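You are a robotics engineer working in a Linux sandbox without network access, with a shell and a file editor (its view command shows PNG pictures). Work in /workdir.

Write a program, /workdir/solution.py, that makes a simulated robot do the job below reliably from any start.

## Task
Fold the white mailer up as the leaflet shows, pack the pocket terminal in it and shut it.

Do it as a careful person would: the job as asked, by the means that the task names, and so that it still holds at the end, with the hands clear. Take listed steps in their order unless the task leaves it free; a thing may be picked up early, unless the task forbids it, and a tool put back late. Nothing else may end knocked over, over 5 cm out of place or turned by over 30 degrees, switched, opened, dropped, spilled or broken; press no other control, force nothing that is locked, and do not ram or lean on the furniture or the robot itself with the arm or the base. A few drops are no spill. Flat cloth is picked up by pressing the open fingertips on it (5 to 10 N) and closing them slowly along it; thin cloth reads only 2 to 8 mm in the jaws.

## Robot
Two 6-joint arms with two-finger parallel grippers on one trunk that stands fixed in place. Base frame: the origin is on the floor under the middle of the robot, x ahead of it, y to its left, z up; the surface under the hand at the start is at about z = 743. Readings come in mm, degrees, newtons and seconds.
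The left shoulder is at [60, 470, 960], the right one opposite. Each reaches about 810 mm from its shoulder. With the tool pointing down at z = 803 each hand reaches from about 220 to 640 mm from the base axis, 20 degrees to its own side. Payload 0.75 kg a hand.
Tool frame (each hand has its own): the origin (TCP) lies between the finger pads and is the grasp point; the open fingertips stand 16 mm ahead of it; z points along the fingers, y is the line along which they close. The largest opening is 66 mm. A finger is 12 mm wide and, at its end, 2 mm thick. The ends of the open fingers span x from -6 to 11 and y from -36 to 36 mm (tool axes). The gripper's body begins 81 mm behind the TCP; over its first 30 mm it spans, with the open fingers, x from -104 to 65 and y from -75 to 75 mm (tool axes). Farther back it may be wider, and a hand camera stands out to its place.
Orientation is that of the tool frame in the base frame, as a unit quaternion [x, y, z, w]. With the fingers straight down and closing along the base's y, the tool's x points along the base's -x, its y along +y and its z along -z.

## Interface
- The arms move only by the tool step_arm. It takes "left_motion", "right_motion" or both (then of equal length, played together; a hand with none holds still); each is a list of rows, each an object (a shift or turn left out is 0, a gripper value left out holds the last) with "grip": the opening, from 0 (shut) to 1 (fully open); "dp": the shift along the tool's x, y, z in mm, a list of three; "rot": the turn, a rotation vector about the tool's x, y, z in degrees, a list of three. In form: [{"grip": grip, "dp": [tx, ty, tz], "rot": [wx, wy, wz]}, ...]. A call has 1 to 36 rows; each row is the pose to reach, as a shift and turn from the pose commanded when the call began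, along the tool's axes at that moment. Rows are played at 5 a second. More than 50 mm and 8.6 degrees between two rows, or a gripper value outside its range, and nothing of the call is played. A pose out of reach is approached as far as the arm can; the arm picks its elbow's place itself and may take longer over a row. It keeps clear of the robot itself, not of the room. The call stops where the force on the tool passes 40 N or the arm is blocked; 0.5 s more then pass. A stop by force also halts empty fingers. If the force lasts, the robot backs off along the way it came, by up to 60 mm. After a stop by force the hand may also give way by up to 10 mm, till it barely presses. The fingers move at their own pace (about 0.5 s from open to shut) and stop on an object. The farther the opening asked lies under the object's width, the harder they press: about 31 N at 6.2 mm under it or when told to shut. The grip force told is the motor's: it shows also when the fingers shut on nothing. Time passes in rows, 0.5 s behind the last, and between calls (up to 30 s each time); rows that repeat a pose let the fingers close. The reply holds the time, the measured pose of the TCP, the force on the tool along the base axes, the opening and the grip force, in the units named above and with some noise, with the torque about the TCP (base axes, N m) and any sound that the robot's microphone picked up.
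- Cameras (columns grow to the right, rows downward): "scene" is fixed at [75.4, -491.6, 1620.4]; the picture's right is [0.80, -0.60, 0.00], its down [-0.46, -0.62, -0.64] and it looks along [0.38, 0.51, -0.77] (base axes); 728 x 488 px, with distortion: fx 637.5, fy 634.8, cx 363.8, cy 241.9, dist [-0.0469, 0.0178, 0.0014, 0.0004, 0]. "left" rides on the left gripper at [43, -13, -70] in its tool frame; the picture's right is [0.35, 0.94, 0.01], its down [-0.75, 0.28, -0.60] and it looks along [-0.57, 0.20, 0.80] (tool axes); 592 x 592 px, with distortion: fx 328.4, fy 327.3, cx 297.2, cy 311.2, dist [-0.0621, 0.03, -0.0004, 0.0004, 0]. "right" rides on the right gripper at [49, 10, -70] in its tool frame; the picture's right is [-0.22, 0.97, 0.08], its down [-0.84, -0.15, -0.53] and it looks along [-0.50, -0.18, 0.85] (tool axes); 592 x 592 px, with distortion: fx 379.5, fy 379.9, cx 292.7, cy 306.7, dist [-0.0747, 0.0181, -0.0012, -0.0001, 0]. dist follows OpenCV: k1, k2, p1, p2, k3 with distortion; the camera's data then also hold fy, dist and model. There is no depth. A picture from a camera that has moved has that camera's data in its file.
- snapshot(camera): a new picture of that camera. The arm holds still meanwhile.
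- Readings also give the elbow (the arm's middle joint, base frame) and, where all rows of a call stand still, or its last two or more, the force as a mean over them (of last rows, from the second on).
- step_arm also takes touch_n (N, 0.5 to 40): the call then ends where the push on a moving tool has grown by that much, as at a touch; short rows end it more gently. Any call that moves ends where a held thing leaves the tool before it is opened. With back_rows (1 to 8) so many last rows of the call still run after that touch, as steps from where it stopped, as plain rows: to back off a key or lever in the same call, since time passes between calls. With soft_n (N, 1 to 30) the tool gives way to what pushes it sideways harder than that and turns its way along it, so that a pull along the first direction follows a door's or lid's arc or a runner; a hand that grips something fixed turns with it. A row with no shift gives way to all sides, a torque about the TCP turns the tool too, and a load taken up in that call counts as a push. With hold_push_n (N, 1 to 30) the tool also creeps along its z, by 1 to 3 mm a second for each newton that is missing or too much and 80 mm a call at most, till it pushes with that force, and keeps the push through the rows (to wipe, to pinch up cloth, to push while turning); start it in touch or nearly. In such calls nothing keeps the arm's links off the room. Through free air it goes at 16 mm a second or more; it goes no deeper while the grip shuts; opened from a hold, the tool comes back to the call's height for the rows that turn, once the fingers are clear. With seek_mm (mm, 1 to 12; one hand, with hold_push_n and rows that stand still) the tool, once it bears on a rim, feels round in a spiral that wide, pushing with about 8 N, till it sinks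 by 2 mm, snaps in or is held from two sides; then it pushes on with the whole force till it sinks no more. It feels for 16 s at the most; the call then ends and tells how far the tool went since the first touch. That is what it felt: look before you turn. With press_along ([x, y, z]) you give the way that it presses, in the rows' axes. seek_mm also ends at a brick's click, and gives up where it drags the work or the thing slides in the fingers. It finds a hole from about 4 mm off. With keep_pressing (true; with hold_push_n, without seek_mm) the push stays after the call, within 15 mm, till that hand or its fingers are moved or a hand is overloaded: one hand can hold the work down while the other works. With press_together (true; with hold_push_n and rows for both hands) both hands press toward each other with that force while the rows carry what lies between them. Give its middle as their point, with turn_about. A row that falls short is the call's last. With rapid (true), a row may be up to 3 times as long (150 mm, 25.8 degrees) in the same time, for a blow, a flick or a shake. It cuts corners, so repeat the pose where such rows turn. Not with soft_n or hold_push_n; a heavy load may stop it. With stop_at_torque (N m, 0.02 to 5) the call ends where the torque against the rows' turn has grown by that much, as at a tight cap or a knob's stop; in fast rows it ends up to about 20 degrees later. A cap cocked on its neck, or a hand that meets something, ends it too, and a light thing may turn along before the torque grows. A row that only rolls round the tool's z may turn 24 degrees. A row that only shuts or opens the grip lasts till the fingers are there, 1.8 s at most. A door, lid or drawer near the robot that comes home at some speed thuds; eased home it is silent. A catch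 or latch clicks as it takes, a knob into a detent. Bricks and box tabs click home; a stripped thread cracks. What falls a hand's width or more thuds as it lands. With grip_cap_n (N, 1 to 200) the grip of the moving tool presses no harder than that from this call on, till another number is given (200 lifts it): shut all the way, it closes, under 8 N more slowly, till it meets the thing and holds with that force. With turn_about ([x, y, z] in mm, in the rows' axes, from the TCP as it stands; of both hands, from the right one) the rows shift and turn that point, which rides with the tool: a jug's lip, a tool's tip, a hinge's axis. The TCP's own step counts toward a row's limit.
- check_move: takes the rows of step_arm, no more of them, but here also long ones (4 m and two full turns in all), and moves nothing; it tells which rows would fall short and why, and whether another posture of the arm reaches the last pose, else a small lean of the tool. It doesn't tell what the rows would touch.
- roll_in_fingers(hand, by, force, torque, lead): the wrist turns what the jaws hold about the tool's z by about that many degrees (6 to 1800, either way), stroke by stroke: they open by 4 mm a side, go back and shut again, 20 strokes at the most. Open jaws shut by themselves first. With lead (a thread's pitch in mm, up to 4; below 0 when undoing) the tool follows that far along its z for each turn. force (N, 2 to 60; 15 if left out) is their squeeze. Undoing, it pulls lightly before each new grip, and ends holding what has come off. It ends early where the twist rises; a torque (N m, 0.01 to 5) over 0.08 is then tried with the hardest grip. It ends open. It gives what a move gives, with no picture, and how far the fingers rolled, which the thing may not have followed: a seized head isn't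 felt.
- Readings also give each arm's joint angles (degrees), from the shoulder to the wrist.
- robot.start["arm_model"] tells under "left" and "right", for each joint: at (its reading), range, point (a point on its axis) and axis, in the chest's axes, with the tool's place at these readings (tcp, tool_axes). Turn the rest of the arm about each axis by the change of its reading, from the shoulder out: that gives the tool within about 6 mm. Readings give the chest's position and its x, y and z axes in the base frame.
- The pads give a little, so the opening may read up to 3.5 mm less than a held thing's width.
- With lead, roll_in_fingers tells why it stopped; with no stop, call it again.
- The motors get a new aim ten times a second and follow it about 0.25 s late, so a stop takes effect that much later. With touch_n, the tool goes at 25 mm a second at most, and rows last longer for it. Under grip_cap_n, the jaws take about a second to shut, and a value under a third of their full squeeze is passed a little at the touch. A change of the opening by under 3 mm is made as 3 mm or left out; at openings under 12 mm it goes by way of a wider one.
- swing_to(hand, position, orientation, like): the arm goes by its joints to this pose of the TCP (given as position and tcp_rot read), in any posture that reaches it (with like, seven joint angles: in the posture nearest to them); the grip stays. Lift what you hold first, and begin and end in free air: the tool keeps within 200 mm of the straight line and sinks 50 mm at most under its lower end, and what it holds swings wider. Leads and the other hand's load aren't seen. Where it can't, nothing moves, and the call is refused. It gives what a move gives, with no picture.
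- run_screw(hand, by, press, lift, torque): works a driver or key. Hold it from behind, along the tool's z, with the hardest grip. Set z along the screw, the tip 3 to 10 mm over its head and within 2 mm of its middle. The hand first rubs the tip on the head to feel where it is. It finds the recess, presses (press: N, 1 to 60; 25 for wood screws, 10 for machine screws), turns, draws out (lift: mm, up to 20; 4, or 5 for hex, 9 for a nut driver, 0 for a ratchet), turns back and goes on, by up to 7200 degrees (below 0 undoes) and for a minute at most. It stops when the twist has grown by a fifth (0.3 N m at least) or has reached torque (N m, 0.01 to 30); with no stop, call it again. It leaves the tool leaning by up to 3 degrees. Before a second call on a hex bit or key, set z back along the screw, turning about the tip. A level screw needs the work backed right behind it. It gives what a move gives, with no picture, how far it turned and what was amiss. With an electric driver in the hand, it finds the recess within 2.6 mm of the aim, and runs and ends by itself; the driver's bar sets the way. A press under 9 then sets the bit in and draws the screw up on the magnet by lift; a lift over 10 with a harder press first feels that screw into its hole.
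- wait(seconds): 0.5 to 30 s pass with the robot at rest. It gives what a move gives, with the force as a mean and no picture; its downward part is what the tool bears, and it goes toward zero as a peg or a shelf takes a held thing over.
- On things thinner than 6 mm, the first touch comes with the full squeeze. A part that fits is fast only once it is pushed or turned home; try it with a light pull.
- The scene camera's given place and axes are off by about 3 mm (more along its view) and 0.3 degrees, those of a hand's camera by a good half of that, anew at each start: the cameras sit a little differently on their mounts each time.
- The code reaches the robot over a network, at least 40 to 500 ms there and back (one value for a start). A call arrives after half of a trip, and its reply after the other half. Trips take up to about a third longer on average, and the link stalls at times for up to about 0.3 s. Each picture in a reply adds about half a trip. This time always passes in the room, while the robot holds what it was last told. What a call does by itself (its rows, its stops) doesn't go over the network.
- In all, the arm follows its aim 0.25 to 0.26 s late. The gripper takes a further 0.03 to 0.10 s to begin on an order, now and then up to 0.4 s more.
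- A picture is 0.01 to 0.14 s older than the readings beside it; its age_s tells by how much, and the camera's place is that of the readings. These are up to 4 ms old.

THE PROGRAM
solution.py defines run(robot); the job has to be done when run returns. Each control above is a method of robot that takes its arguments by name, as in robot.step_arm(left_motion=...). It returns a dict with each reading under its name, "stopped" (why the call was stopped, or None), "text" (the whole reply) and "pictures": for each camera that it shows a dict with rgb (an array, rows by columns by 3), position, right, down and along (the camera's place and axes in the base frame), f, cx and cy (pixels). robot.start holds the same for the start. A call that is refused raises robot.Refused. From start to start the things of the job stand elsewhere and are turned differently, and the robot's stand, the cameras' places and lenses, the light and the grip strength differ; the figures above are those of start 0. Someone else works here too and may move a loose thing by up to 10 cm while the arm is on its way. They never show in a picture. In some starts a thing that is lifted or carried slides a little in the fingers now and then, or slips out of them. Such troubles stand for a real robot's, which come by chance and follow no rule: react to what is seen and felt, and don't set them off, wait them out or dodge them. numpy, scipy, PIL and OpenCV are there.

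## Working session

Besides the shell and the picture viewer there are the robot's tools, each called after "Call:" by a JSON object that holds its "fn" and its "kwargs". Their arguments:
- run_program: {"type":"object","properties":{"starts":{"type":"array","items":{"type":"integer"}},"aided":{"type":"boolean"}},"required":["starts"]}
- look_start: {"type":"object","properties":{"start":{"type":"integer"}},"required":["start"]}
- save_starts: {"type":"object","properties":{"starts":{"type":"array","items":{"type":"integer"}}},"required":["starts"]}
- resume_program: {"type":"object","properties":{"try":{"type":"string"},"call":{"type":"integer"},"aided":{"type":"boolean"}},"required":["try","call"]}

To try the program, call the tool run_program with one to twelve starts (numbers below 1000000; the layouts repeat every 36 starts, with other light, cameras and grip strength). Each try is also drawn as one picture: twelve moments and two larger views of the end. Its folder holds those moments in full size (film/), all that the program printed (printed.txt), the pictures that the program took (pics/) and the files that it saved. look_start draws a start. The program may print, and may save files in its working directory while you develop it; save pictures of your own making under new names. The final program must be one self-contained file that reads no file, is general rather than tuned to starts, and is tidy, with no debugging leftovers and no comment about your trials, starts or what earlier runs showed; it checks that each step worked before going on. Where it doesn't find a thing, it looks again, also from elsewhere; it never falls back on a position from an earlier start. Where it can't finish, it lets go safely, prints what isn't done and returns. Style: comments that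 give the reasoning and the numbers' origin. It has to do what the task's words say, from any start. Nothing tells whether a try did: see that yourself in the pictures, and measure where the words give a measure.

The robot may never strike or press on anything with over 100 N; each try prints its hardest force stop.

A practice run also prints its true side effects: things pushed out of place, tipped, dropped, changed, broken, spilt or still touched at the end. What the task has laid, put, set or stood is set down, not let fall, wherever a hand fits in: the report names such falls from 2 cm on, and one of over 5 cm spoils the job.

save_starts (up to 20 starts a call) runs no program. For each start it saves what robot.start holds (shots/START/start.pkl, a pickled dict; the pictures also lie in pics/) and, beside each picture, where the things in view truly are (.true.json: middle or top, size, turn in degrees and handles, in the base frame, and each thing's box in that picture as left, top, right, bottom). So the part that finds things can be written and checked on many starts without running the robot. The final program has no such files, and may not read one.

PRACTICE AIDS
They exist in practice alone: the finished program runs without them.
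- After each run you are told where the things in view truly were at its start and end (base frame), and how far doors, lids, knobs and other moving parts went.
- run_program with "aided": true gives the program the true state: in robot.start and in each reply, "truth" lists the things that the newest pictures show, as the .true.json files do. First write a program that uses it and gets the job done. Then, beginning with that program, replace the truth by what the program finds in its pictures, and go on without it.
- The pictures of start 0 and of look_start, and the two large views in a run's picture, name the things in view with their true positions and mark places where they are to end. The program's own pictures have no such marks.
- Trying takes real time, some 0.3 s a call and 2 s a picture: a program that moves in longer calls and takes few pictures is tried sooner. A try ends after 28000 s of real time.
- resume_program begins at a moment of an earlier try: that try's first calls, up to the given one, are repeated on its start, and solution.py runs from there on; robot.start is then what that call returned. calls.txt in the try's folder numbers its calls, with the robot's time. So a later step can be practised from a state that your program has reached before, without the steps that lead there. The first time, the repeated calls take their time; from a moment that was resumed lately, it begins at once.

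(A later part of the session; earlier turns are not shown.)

View /workdir/pics/m.png

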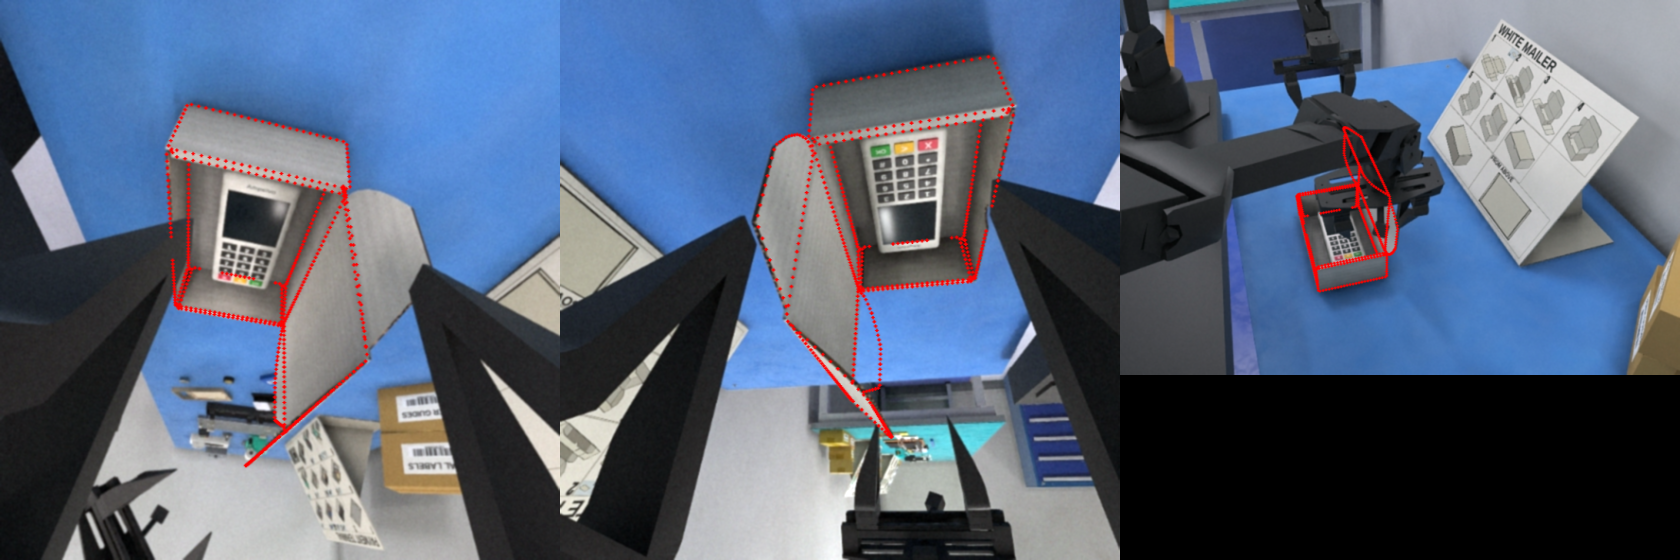

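```bash
cd /workdir && wc -l src/*.py && ls dev && ls | head -50
```

```text
  403 src/a_base.py
  147 src/b_mailer.py
  302 src/c_vision.py
  151 src/d_room.py
  586 src/e_hand.py
  451 src/f_job.py
 2040 total
arm.py
b.py
cal1.py
cal2.py
core.py
ct.py
d2.py
d3.py
dry.py
e1.py
e2.py
e3.py
e4.py
e5.py
ed.py
f1.py
flat.py
g.py
geo.py
h.py
hz.py
keep.pkl
kin.py
l.py
lg.py
lib0.py
mk.py
mont.py
old
q.py
rk.py
s.py
sc.py
sl.py
stiff.py
t.py
t1.py
t2.py
t3.py
t4.py
t5.py
t6.py
t7.py
tail.py
tb.py
te.py
tk.py
top.py
ts.py
u.py
v.py
x.py
y.py
bak
dev
pics
runs
shots
solution.py
src
start0
```

```bash
cd /workdir && cat src/a_base.py src/b_mailer.py
```

```text
"""Fold the white mailer as its leaflet shows, pack the pocket terminal and shut the lid.

Units are mm, degrees and newtons. Most places are given in the mailer's frame: the origin is on
the table under the middle of its floor, x runs to the right along it, y towards the lid, z up.
"""
import re
from collections import namedtuple
from contextlib import suppress
from functools import cached_property, partial
from itertools import chain, product
from operator import itemgetter

import cv2
import numpy as np
from scipy.ndimage import map_coordinates
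from scipy.optimize import least_squares
from scipy.spatial import KDTree
from scipy.spatial.transform import Rotation

LEFT, RIGHT = -1, 1  # a hand, and the sign of the mailer's x on that hand's side
FRONT, BACK = -1, 1  # a long wall, and the sign of the mailer's y there
SIDES = (LEFT, RIGHT)


class Setback(Exception):
    """A step went wrong in a way that a new look and a new attempt may mend."""


class Refusal(Setback):
    """The robot has refused a call, and nothing has moved."""


# ---------------------------------------------------------------------------------- geometry

def vec(*values):
    return np.array(values, float)


def unit(v):
    return np.asarray(v, float) / np.linalg.norm(v)


def cos(angle):
    return np.cos(np.radians(angle))


def sin(angle):
    return np.sin(np.radians(angle))


def atan2(y, x):
    return np.degrees(np.arctan2(y, x))


def acos(x):
    return np.degrees(np.arccos(np.clip(x, -1, 1)))


def wrap(angle):
    return (angle + 180) % 360 - 180


def rot(x=0., y=0., z=0.):
    """The rotation matrix of a rotation vector."""
    return cv2.Rodrigues(np.radians(vec(x, y, z)))[0]


def rotvec(matrix):
    return np.degrees(Rotation.from_matrix(matrix[:3, :3]).as_rotvec())


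def pose(turn=np.eye(3), place=(0, 0, 0)):
    frame = np.eye(4)
    frame[:3, :3], frame[:3, 3] = turn, place
    return frame


def shift(*place):
    return pose(place=place)


def planar(x, y, yaw, z=0.):
    return pose(rot(z=yaw), (x, y, z))


def place_of(frame):
    """The x, y and yaw of a level pose; planar() is its inverse."""
    return vec(frame[0, 3], frame[1, 3], atan2(frame[1, 0], frame[0, 0]))


def nudge(six):
    """The pose of a rotation vector and a shift; difference() is its inverse."""
    return pose(rot(*six[:3]), six[3:])


def difference(a, b):
    step = inverse(a) @ b
    return np.r_[rotvec(step), step[:3, 3]]


def inverse(frame):
    return pose(frame[:3, :3].T, -frame[:3, :3].T @ frame[:3, 3])


def apply(frame, points):
    return np.asarray(points, float) @ frame[:3, :3].T + frame[:3, 3]


def lean(angle, towards=0.):
    """The direction from fingertips to wrist of a hand that leans towards an azimuth."""
    return vec(sin(angle) * cos(towards), sin(angle) * sin(towards), cos(angle))


# -------------------------------------------------------------------------------------- arms

# A place for a hand: the pose of the point midway between its fingertips (base frame), the
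# opening in mm, the force that it is to exert, and the least number of rows to get there.
Aim = namedtuple('Aim', 'pose opening force rows')

OPEN = 66.
TIP = shift(3, 0, 16)  # from the TCP to the middle of the fingertips
# The outermost points of an open hand, in the tool frame: fingertips, knuckles, the fingers'
# rail, the camera, the mount opposite to it, and the wrist.
HULL = np.array([point for box in (((3,), (-35, 35), (16,)),
                                   ((-28, 28), (-64, 0, 64), (-46,)),
                                   ((-21, 21), (-79, 0, 79), (-71, -98)),
                                   ((65,), (-20, 20), (-68, -95)),
                                   ((-112, -75), (-23, 23), (-95, -140)),
                                   ((-32, 32), (-36, 36), (-180, -225)))
                 for point in product(*box)], float)
SHOULDERS = np.array([(60., -470 * side, 960) for side in SIDES])
PLATFORM_FRONT, PLATFORM_TOP = 175., 833.  # the robot's own slab, which overhangs the table


def moved(aim, x=0., y=0., z=0., **changes):
    """The same aim without force, shifted along the base axes."""
    return aim._replace(**{'pose': shift(x, y, z) @ aim.pose, 'force': np.zeros(3), 'rows': 1,
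                           **changes})


class Arm:
    """One arm's kinematics, the errors of its readings, and the give of its joints."""

    # Link lengths, as they follow from arm_model.
    ELBOW, FOREARM, HAND = vec(59.55, 0, 300), 300., 199.75
    LOWEST, HIGHEST = vec(-175, -104, 14, -175, -105, -175), vec(175, 70, 178, 175, 126, 175)
    PARKED = vec(0, -12, 108)  # waist, shoulder and elbow that hold the hand high at its own side
    # A joint comes to rest short of its order by DEADBAND degrees, sags by SAG degrees for each
    # N m of the arm's own weight, and gives SOFTNESS degrees for each N m from outside.
    DEADBAND = vec(.3, .68, .5, .2, .2, .35)
    SAG = vec(0, .14, .14, .1, .1, 0)
    SOFTNESS = vec(.55, .19, .25, .8, .5, 1.3)
    # Likely sizes of what the readings miss: the six joints' zeros, their bending for each N m,
    # and the turn and shift of the camera on its mount.
    ERROR_SIZE = vec(1, 1, 1, 3, 3, 3, .001, .1, .1, .3, .3, .001, .2, .2, .2, 1.5, 1.5, 1.5)

    def __init__(self, side, start):
        self.name = 'left' if side == LEFT else 'right'
        self.shoulder = SHOULDERS[SIDES.index(side)]
        self.signs = vec(side, 1, 1, side, 1, side)  # the left arm's readings are mirrored
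        self.error = np.zeros(18)
        self.read(start)
        self.forget_orders()

    def read(self, reply):
        """The joint angles are taken from the tool's pose, which is read more finely."""
        def reading(key):
            return np.array(reply[f'{self.name}_{key}'], float)
        tool = pose(Rotation.from_quat(reading('tcp_rot')).as_matrix(), reading('position'))
        self.q = self.solve(tool, np.delete(reading('joint angles'), 2) * self.signs)
        self.force = reading('contact_force')
        self.width, self.squeeze = float(reading('width')), float(reading('grasp_force'))

    def forget_orders(self, opening=OPEN):
        """At the start and after a stop, the robot takes the measured pose as the ordered one."""
        self.order, self.planned = self.tool(self.q), self.q
        self.sense = np.zeros(6)  # which way each joint last moved
        self.aim = Aim(self.tip(), opening, np.zeros(3), 1)

    def chain(self, q):
        """The TCP's pose, and a point and the direction of each joint's axis."""
        waist = rot(z=q[0])
        fore = waist @ rot(y=q[1] + q[2])
        rolled = fore @ rot(z=q[3])
        hand = rolled @ rot(y=q[4]) @ rot(z=q[5])
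        elbow = self.shoulder + waist @ rot(y=q[1]) @ self.ELBOW
        wrist = elbow + fore[:, 2] * self.FOREARM
        return (pose(hand, wrist + hand[:, 2] * self.HAND),
                np.array([self.shoulder, self.shoulder, elbow, wrist, wrist, wrist]),
                np.array([waist[:, 2], waist[:, 1], waist[:, 1], fore[:, 2], rolled[:, 1],
                          hand[:, 2]]))

    def tool(self, q):
        return self.chain(q)[0]

    def solve(self, tool, near=None):
        """The joint angles for a TCP pose; of the wrist's two postures, the one nearer `near`."""
        x, y, z = tool[:3, 3] - tool[:3, 2] * self.HAND - self.shoulder
        span, upper = np.linalg.norm([x, y, z]), np.linalg.norm(self.ELBOW)
        crank = atan2(self.ELBOW[0], self.ELBOW[2])
        waist = atan2(y, x)
        lift = (atan2(np.hypot(x, y), z) - crank
                - acos((upper ** 2 + span ** 2 - self.FOREARM ** 2) / (2 * upper * span)))
        elbow = 180 + crank - acos((upper ** 2 + self.FOREARM ** 2 - span ** 2)
                                   / (2 * upper * self.FOREARM))
        m = (rot(z=waist) @ rot(y=lift + elbow)).T @ tool[:3, :3]
        q = vec(waist, lift, elbow, atan2(m[1, 2], m[0, 2]), acos(m[2, 2]),
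                atan2(m[2, 1], -m[2, 0]))
        if near is None:
            return q
        return near + min(wrap(q - near), wrap(self.flipped(q) - near), key=np.linalg.norm)

    @staticmethod
    def flipped(q):
        return wrap(q * [1, 1, 1, 1, -1, 1] + [0, 0, 0, 180, 0, 180])

    def weight(self, q):
        """The torques (N m) of the upper arm, the forearm and the hand, about 0.8 kg each."""
        tool, points, axes = self.chain(q)
        torque = np.zeros(6)
        for joints, mass, middle in ((2, .8, points[1] * .3 + points[2] * .7),
                                     (3, .75, points[2] * .4 + points[3] * .6),
                                     (6, .8, apply(tool, (0, 0, -130)))):
            arm = middle - points[:joints]
            torque[:joints] -= (axes[:joints, 0] * arm[:, 1] - axes[:joints, 1] * arm[:, 0]) * mass
        return torque * 9.81e-3

    def true_tool(self, q, error=None):
        error = self.error if error is None else error
        return self.tool(q + error[:6] + error[6:12] * self.weight(q))

    def tip(self):
        return self.true_tool(self.q) @ TIP

    def joints(self, tip, near=None):
        """What the joints have to read for the fingertips to be truly at this pose."""
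        q = self.solve(tip @ inverse(TIP), near)
        return q - self.error[:6] - self.error[6:12] * self.weight(q)

    def allows(self, q, margin=1.):
        """Whether the joints are within their ranges and the hand is clear of the platform."""
        x, _, z = self.hull(q).T
        return bool(np.all(q > self.LOWEST + margin) and np.all(q < self.HIGHEST - margin)
                    and np.maximum(x - PLATFORM_FRONT, z - PLATFORM_TOP).min() > 2 * margin)

    def hull(self, q):
        return apply(self.tool(q + self.error[:6]), HULL)

    def levers(self, q):
        """For each joint, the torque (N m) that a newton at the fingertips makes, by base axis."""
        tool, points, axes = self.chain(q)
        return np.cross(axes, (tool @ TIP)[:3, 3] - points) / 1000

    def digging(self, q, way):
        """The ratio of down to sideways force of fingertips that stick when pushed this way."""
        levers = self.levers(q)
        stuck = np.linalg.solve(levers.T @ np.diag(self.SOFTNESS) @ levers, way)
        return -stuck[2] / np.linalg.norm(stuck[:2])

    def order_for(self, aim, q):
        """The pose to order so that the soft joints end at q and exert the aim's force."""
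        self.sense = np.clip(self.sense + (q - self.planned) / .12, -1, 1)
        self.planned = q
        return self.tool(q + self.DEADBAND * self.sense - self.SAG * self.weight(q)
                         + self.SOFTNESS * (self.levers(q) @ aim.force))

    def route(self, last, q, aims):
        """Straight pieces from one aim through others, in rows of at most 40 mm and 8 degrees."""
        rows = []
        for aim in aims:
            step = difference(last.pose, aim.pose)
            count = int(np.ceil(max(aim.rows, np.linalg.norm(step[:3]) / 8,
                                    np.linalg.norm(step[3:]) / 40)))
            for share in np.arange(1, count + 1) / count:
                row = Aim(last.pose @ nudge(step * share), aim.opening,
                          last.force + (aim.force - last.force) * share, 1)
                q = self.joints(row.pose, q)
                rows.append((row, q))
            last = aim
        return rows

    def posture(self, aims, margin=3.):
        """The joint angles at the first aim from which all the others are in reach, or None."""
        upright = self.joints(aims[0].pose)
        for q in (upright, self.joints(aims[0].pose, self.flipped(upright))):
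            if all(self.allows(row, margin) for _, row in self.route(aims[0], q, aims)):
                return q
        return None

    def at_ease(self, aims, bend):
        """Whether the aims are well in reach with the wrist so bent; a straight one may spin."""
        q = self.posture(aims, margin=6)
        return q is not None and all(abs(row[4]) > bend for _, row in self.route(aims[0], q, aims))


class Stand:
    """What carries the scene camera: an arm without joints."""

    ERROR_SIZE = vec(.3, .3, .3, 3, 3, 5)
    name, q = 'scene', None

    def __init__(self):
        self.error = np.zeros(6)

    @staticmethod
    def true_tool(*_):
        return np.eye(4)

    tool = true_tool


class Rig:
    """The robot's controls, in terms of aims."""

    def __init__(self, robot):
        self.robot = robot
        self.arms = {side: Arm(side, robot.start) for side in SIDES}
        self.stand = Stand()
        self.clicks = 0
        self.last_moved = None

    def call(self, control, **arguments):
        """Call a control, and take its readings and the clicks that the microphone has heard."""
        try:
            reply = getattr(self.robot, control)(**arguments)
        except self.robot.Refused as refusal:
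            raise Refusal(f'{control} was refused: {refusal}')
        self.clicks += reply['text'].count('click')
        if 'left_position' in reply:
            for arm in self.arms.values():
                arm.read(reply)
        return reply

    def turn_joints(self, arm, q):
        aim = Aim(arm.true_tool(q) @ TIP, arm.aim.opening, np.zeros(3), 1)
        order = arm.order_for(aim, q)
        reply = self.call('swing_to', hand=arm.name, position=order[:3, 3].tolist(),
                          orientation=Rotation.from_matrix(order[:3, :3]).as_quat().tolist(),
                          like=np.insert(q * arm.signs, 2, 0).tolist())
        arm.order, arm.aim = order, aim
        self.heed_stop(arm, reply)

    def park(self, arm):
        if abs(arm.planned[:3] - arm.PARKED).max() > 1:
            self.turn_joints(arm, np.r_[arm.PARKED, arm.planned[3:]])

    def move(self, arm, aims):
        """Play a hand's aims one after the other."""
        route = arm.route(arm.aim, arm.planned, aims)
        if not all(arm.allows(q) for _, q in route):
            raise Setback(f'a place is out of the {arm.name} arm\'s reach')
        rows = [(arm.order_for(aim, q), aim) for aim, q in route]
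        while rows:
            rows = self.short_rows(arm.order, rows)
            reply = self.play(arm, rows[:36])
            # Card that springs off a pad of open jaws is reported as lost, which does no harm.
            lost = re.search(r'row (\d+).*left the tool', reply['stopped'] or '')
            played = int(lost[1]) if lost else 36
            if lost and rows[played - 1][1].opening:
                self.renew_orders(arm)
                rows = rows[min(played, len(rows) - 1):]
            else:
                self.heed_stop(arm, reply)
                rows = rows[played:]

    @staticmethod
    def short_rows(last, rows):
        """Split the rows that pass the robot's limit of 50 mm and 8.6 degrees."""
        short = []
        for order, aim in rows:
            step = difference(last, order)
            count = 1 + int(max(np.linalg.norm(step[:3]) / 8.5, np.linalg.norm(step[3:]) / 49))
            short += [(last @ nudge(step * (k + 1) / count), aim) for k in range(count)]
            last = order
        return short

    def play(self, arm, rows):
        steps = [(difference(arm.order, order), aim) for order, aim in rows]
        reply = self.call('step_arm', **{arm.name + '_motion': [
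            {'rot': step[:3].tolist(), 'dp': step[3:].tolist(), 'grip': float(aim.opening / OPEN)}
            for step, aim in steps]})
        arm.order, arm.aim = rows[-1]
        return reply

    def renew_orders(self, stopped):
        """A stop resets the orders of both arms, but the other one has to keep its hold."""
        for arm in self.arms.values():
            order, arm.order = arm.order, arm.tool(arm.q)
            if arm is not stopped:
                self.play(arm, self.short_rows(arm.order, [(order, arm.aim)] * 2))

    def heed_stop(self, arm, reply):
        """A move that was stopped or fell short is a setback."""
        self.last_moved = arm
        if reply['stopped']:
            self.renew_orders(arm)
        if reply['stopped'] or 'out of reach' in reply['text']:
            arm.forget_orders(arm.aim.opening)
            raise Setback(reply['stopped'] or 'a place was out of reach')

    def picture(self, arm):
        """A new view from a hand's camera, or from the one on the stand."""
        return View(self.call('snapshot', camera=arm.name)['pictures'][arm.name], arm)


# -------------------------------------------------------------------------------- the mailer

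CARD = 1.6  # the board's thickness
EDGE_SPACING = 5.  # between the points at which edges are sought in pictures

# A panel of the blank: its parent, and its convex outline, of which the first edge is the crease.
Panel = namedtuple('Panel', 'parent outline')


def cut_blank():
    """The blank's panels, parents first; the sizes are measured on pictures of it."""
    def across(*half):
        return np.array([(-half[0][0], half[0][1]), *half, *[(-x, y) for x, y in half[:0:-1]]])

    panels = {'floor': Panel(None, across((95.8, -56), (95.8, 56))),
              ('wall', FRONT): Panel('floor', across((93.4, -56), (93.4, -107.5))),
              ('wall', BACK): Panel('floor', across((93.4, 56), (93.4, 108.1))),
              'lid': Panel(('wall', BACK), across((87.6, 108.1), (87.6, 217.7))),
              'flap': Panel('lid', across((83.5, 217.7), (83.5, 243), (81.8, 251.4), (77, 258.5),
                                          (70, 263.3), (61.5, 265)))}
    ear = [(93.4, 106.5), (93.4, 58), (142, 58), (145.4, 62), (145.4, 91), (122, 104.5)]
    for side in SIDES:
        for name, parent, outline in (
                ('outer', 'floor', [(95.8, 57), (95.8, -57), (147.8, -57), (147.8, 57)]),
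                ('top', ('outer', side), [(147.8, 54), (147.8, -54), (152.6, -54), (152.6, 54)]),
                ('inner', ('top', side), [(152.6, 54), (152.6, -54), (203.5, -51), (203.5, 51)]),
                ('wing', 'lid', [(87.6, 213.4), (87.6, 110.5), (100, 113.5), (112, 124),
                                 (123, 139), (132, 156), (132, 197.3)])):
            panels[name, side] = Panel(parent, np.array(outline) * [side, 1])
        for end in (FRONT, BACK):
            panels['ear', side, end] = Panel(('wall', end), np.array(ear) * [side, end])
    return panels


PANELS = cut_blank()
NAMES = list(PANELS)


def borders(outline):
    """For each edge (a, b, c) such that a x + b y + c is the distance outside of it."""
    along = np.roll(outline, -1, 0) - outline
    normal = along[:, ::-1] * [1, -1] / np.linalg.norm(along, axis=1)[:, None]
    normal *= np.sign(normal[0] @ (outline[0] - outline.mean(0)))
    return np.c_[normal, -(normal * outline).sum(1)]


BORDERS = [borders(panel.outline) for panel in PANELS.values()]


def outside(index, points):
    """How far points of the flat blank lie outside of one panel; below 0 is inside."""
    return (points[..., :2] @ BORDERS[index][:, :2].T + BORDERS[index][:, 2]).max(-1)


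def off_blank(points):
    return np.min([outside(index, points) for index in range(len(NAMES))], axis=0)


def grid(xs, ys, z=0.):
    x, y = np.meshgrid(xs, ys)
    return np.stack([x, y, np.full(x.shape, float(z))], -1)


def sample_edges():
    """Points on all cut edges and creases: place, outward normal, panel, and if it is a crease."""
    rows = []
    for index, panel in enumerate(PANELS.values()):
        children = [k for k, other in enumerate(PANELS.values()) if other.parent == NAMES[index]]
        for edge, (a, b) in enumerate(zip(panel.outline, np.roll(panel.outline, -1, 0))):
            count = max(1, round(np.linalg.norm(b - a) / EDGE_SPACING))
            for point in a + np.outer((np.arange(count) + .5) / count, b - a):
                thumb_notch = abs(point[0]) < 11 and point[1] < -100
                tab = abs(point[0]) > 203 and abs(abs(point[1]) - 30) < 11
                if not (thumb_notch or tab or any(outside(k, point) < .1 for k in children)):
                    rows.append([*point, CARD / 2, *BORDERS[index][edge, :2], 0, index, edge == 0])
    rows = np.array(rows)
    return rows[:, :3], rows[:, 3:6], rows[:, 6].astype(int), rows[:, 7] > 0


def sample_faces(spacing=14):
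    """Points spread over the panels, and the panel of each."""
    points = grid(np.arange(-196, 197, spacing), np.arange(-100, 262, spacing), CARD).reshape(-1, 3)
    depth = np.array([outside(index, points) for index in range(len(NAMES))])
    inside = depth.min(0) < -2
    return points[inside], depth.argmin(0)[inside]


EDGE, EDGE_NORMAL, EDGE_PANEL, EDGE_IS_CREASE = sample_edges()
FACE, FACE_PANEL = sample_faces()
RIM = off_blank(EDGE + 5 * EDGE_NORMAL) > 3  # the flat blank's edges that have table beside them


class Mailer:
    """Where the mailer lies, and how far each crease is folded."""

    def __init__(self, place, table):
        self.place = vec(*place)  # x, y and yaw in the base frame
        self.table = table
        self.fold = dict.fromkeys(NAMES[1:], 0.)
        # The range that each crease can be in; those that nothing has touched yet are left out.
        self.play = {name: (-45, 115) for name in self.fold if name == 'lid' or name[0] == 'ear'}

    def lock(self, side):
        """Note that a side's tabs have clicked; they hold its panels and the long walls square."""
        for name in (('outer', side), ('top', side), ('inner', side), ('ear', side, FRONT),
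                     ('ear', side, BACK), ('wall', FRONT), ('wall', BACK)):
            self.fold[name], self.play[name] = 90., (90, 90)

    @property
    def frame(self):
        return planar(*self.place, self.table)

    def panel_frames(self, fold=None):
        """For each panel, the map from the flat blank to its folded place in the mailer's frame."""
        fold, frames = {**self.fold, **(fold or {})}, {'floor': np.eye(4)}
        for index, name in enumerate(NAMES[1:], 1):
            a, b, _ = BORDERS[index][0]
            turn = rot(-b * fold[name], a * fold[name])
            pivot = vec(*PANELS[name].outline[0], CARD / 2)
            frames[name] = frames[PANELS[name].parent] @ pose(turn, pivot - turn @ pivot)
        return np.array(list(frames.values()))


def folded(frames, points, panels):
    return np.einsum('nij,nj->ni', frames[panels, :3, :3], points) + frames[panels, :3, 3]


def placed(places, points, z=0.):
    """The mailer's points in the base frame, for each of many places (x, y, yaw) at once."""
    x, y, yaw = np.atleast_2d(places).T[..., None]
    return np.stack(np.broadcast_arrays(x + cos(yaw) * points[..., 0] - sin(yaw) * points[..., 1],
                                        y + sin(yaw) * points[..., 0] + cos(yaw) * points[..., 1],
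                                        z + points[..., 2]), -1)


def unhidden(frames, points, eye):
    """Which points no panel hides from the eye; all is in the mailer's frame."""
    seen = np.ones(len(points), bool)
    for index, frame in enumerate(frames):
        back = inverse(frame)
        near, far = apply(back, eye) - [0, 0, CARD / 2], apply(back, points) - [0, 0, CARD / 2]
        behind = far[:, 2] * np.sign(near[2]) < -1
        crossing = near + (far[behind] - near) * (near[2] / (near[2] - far[behind, 2]))[:, None]
        seen[behind] &= outside(index, crossing) > 0
    return seen
```

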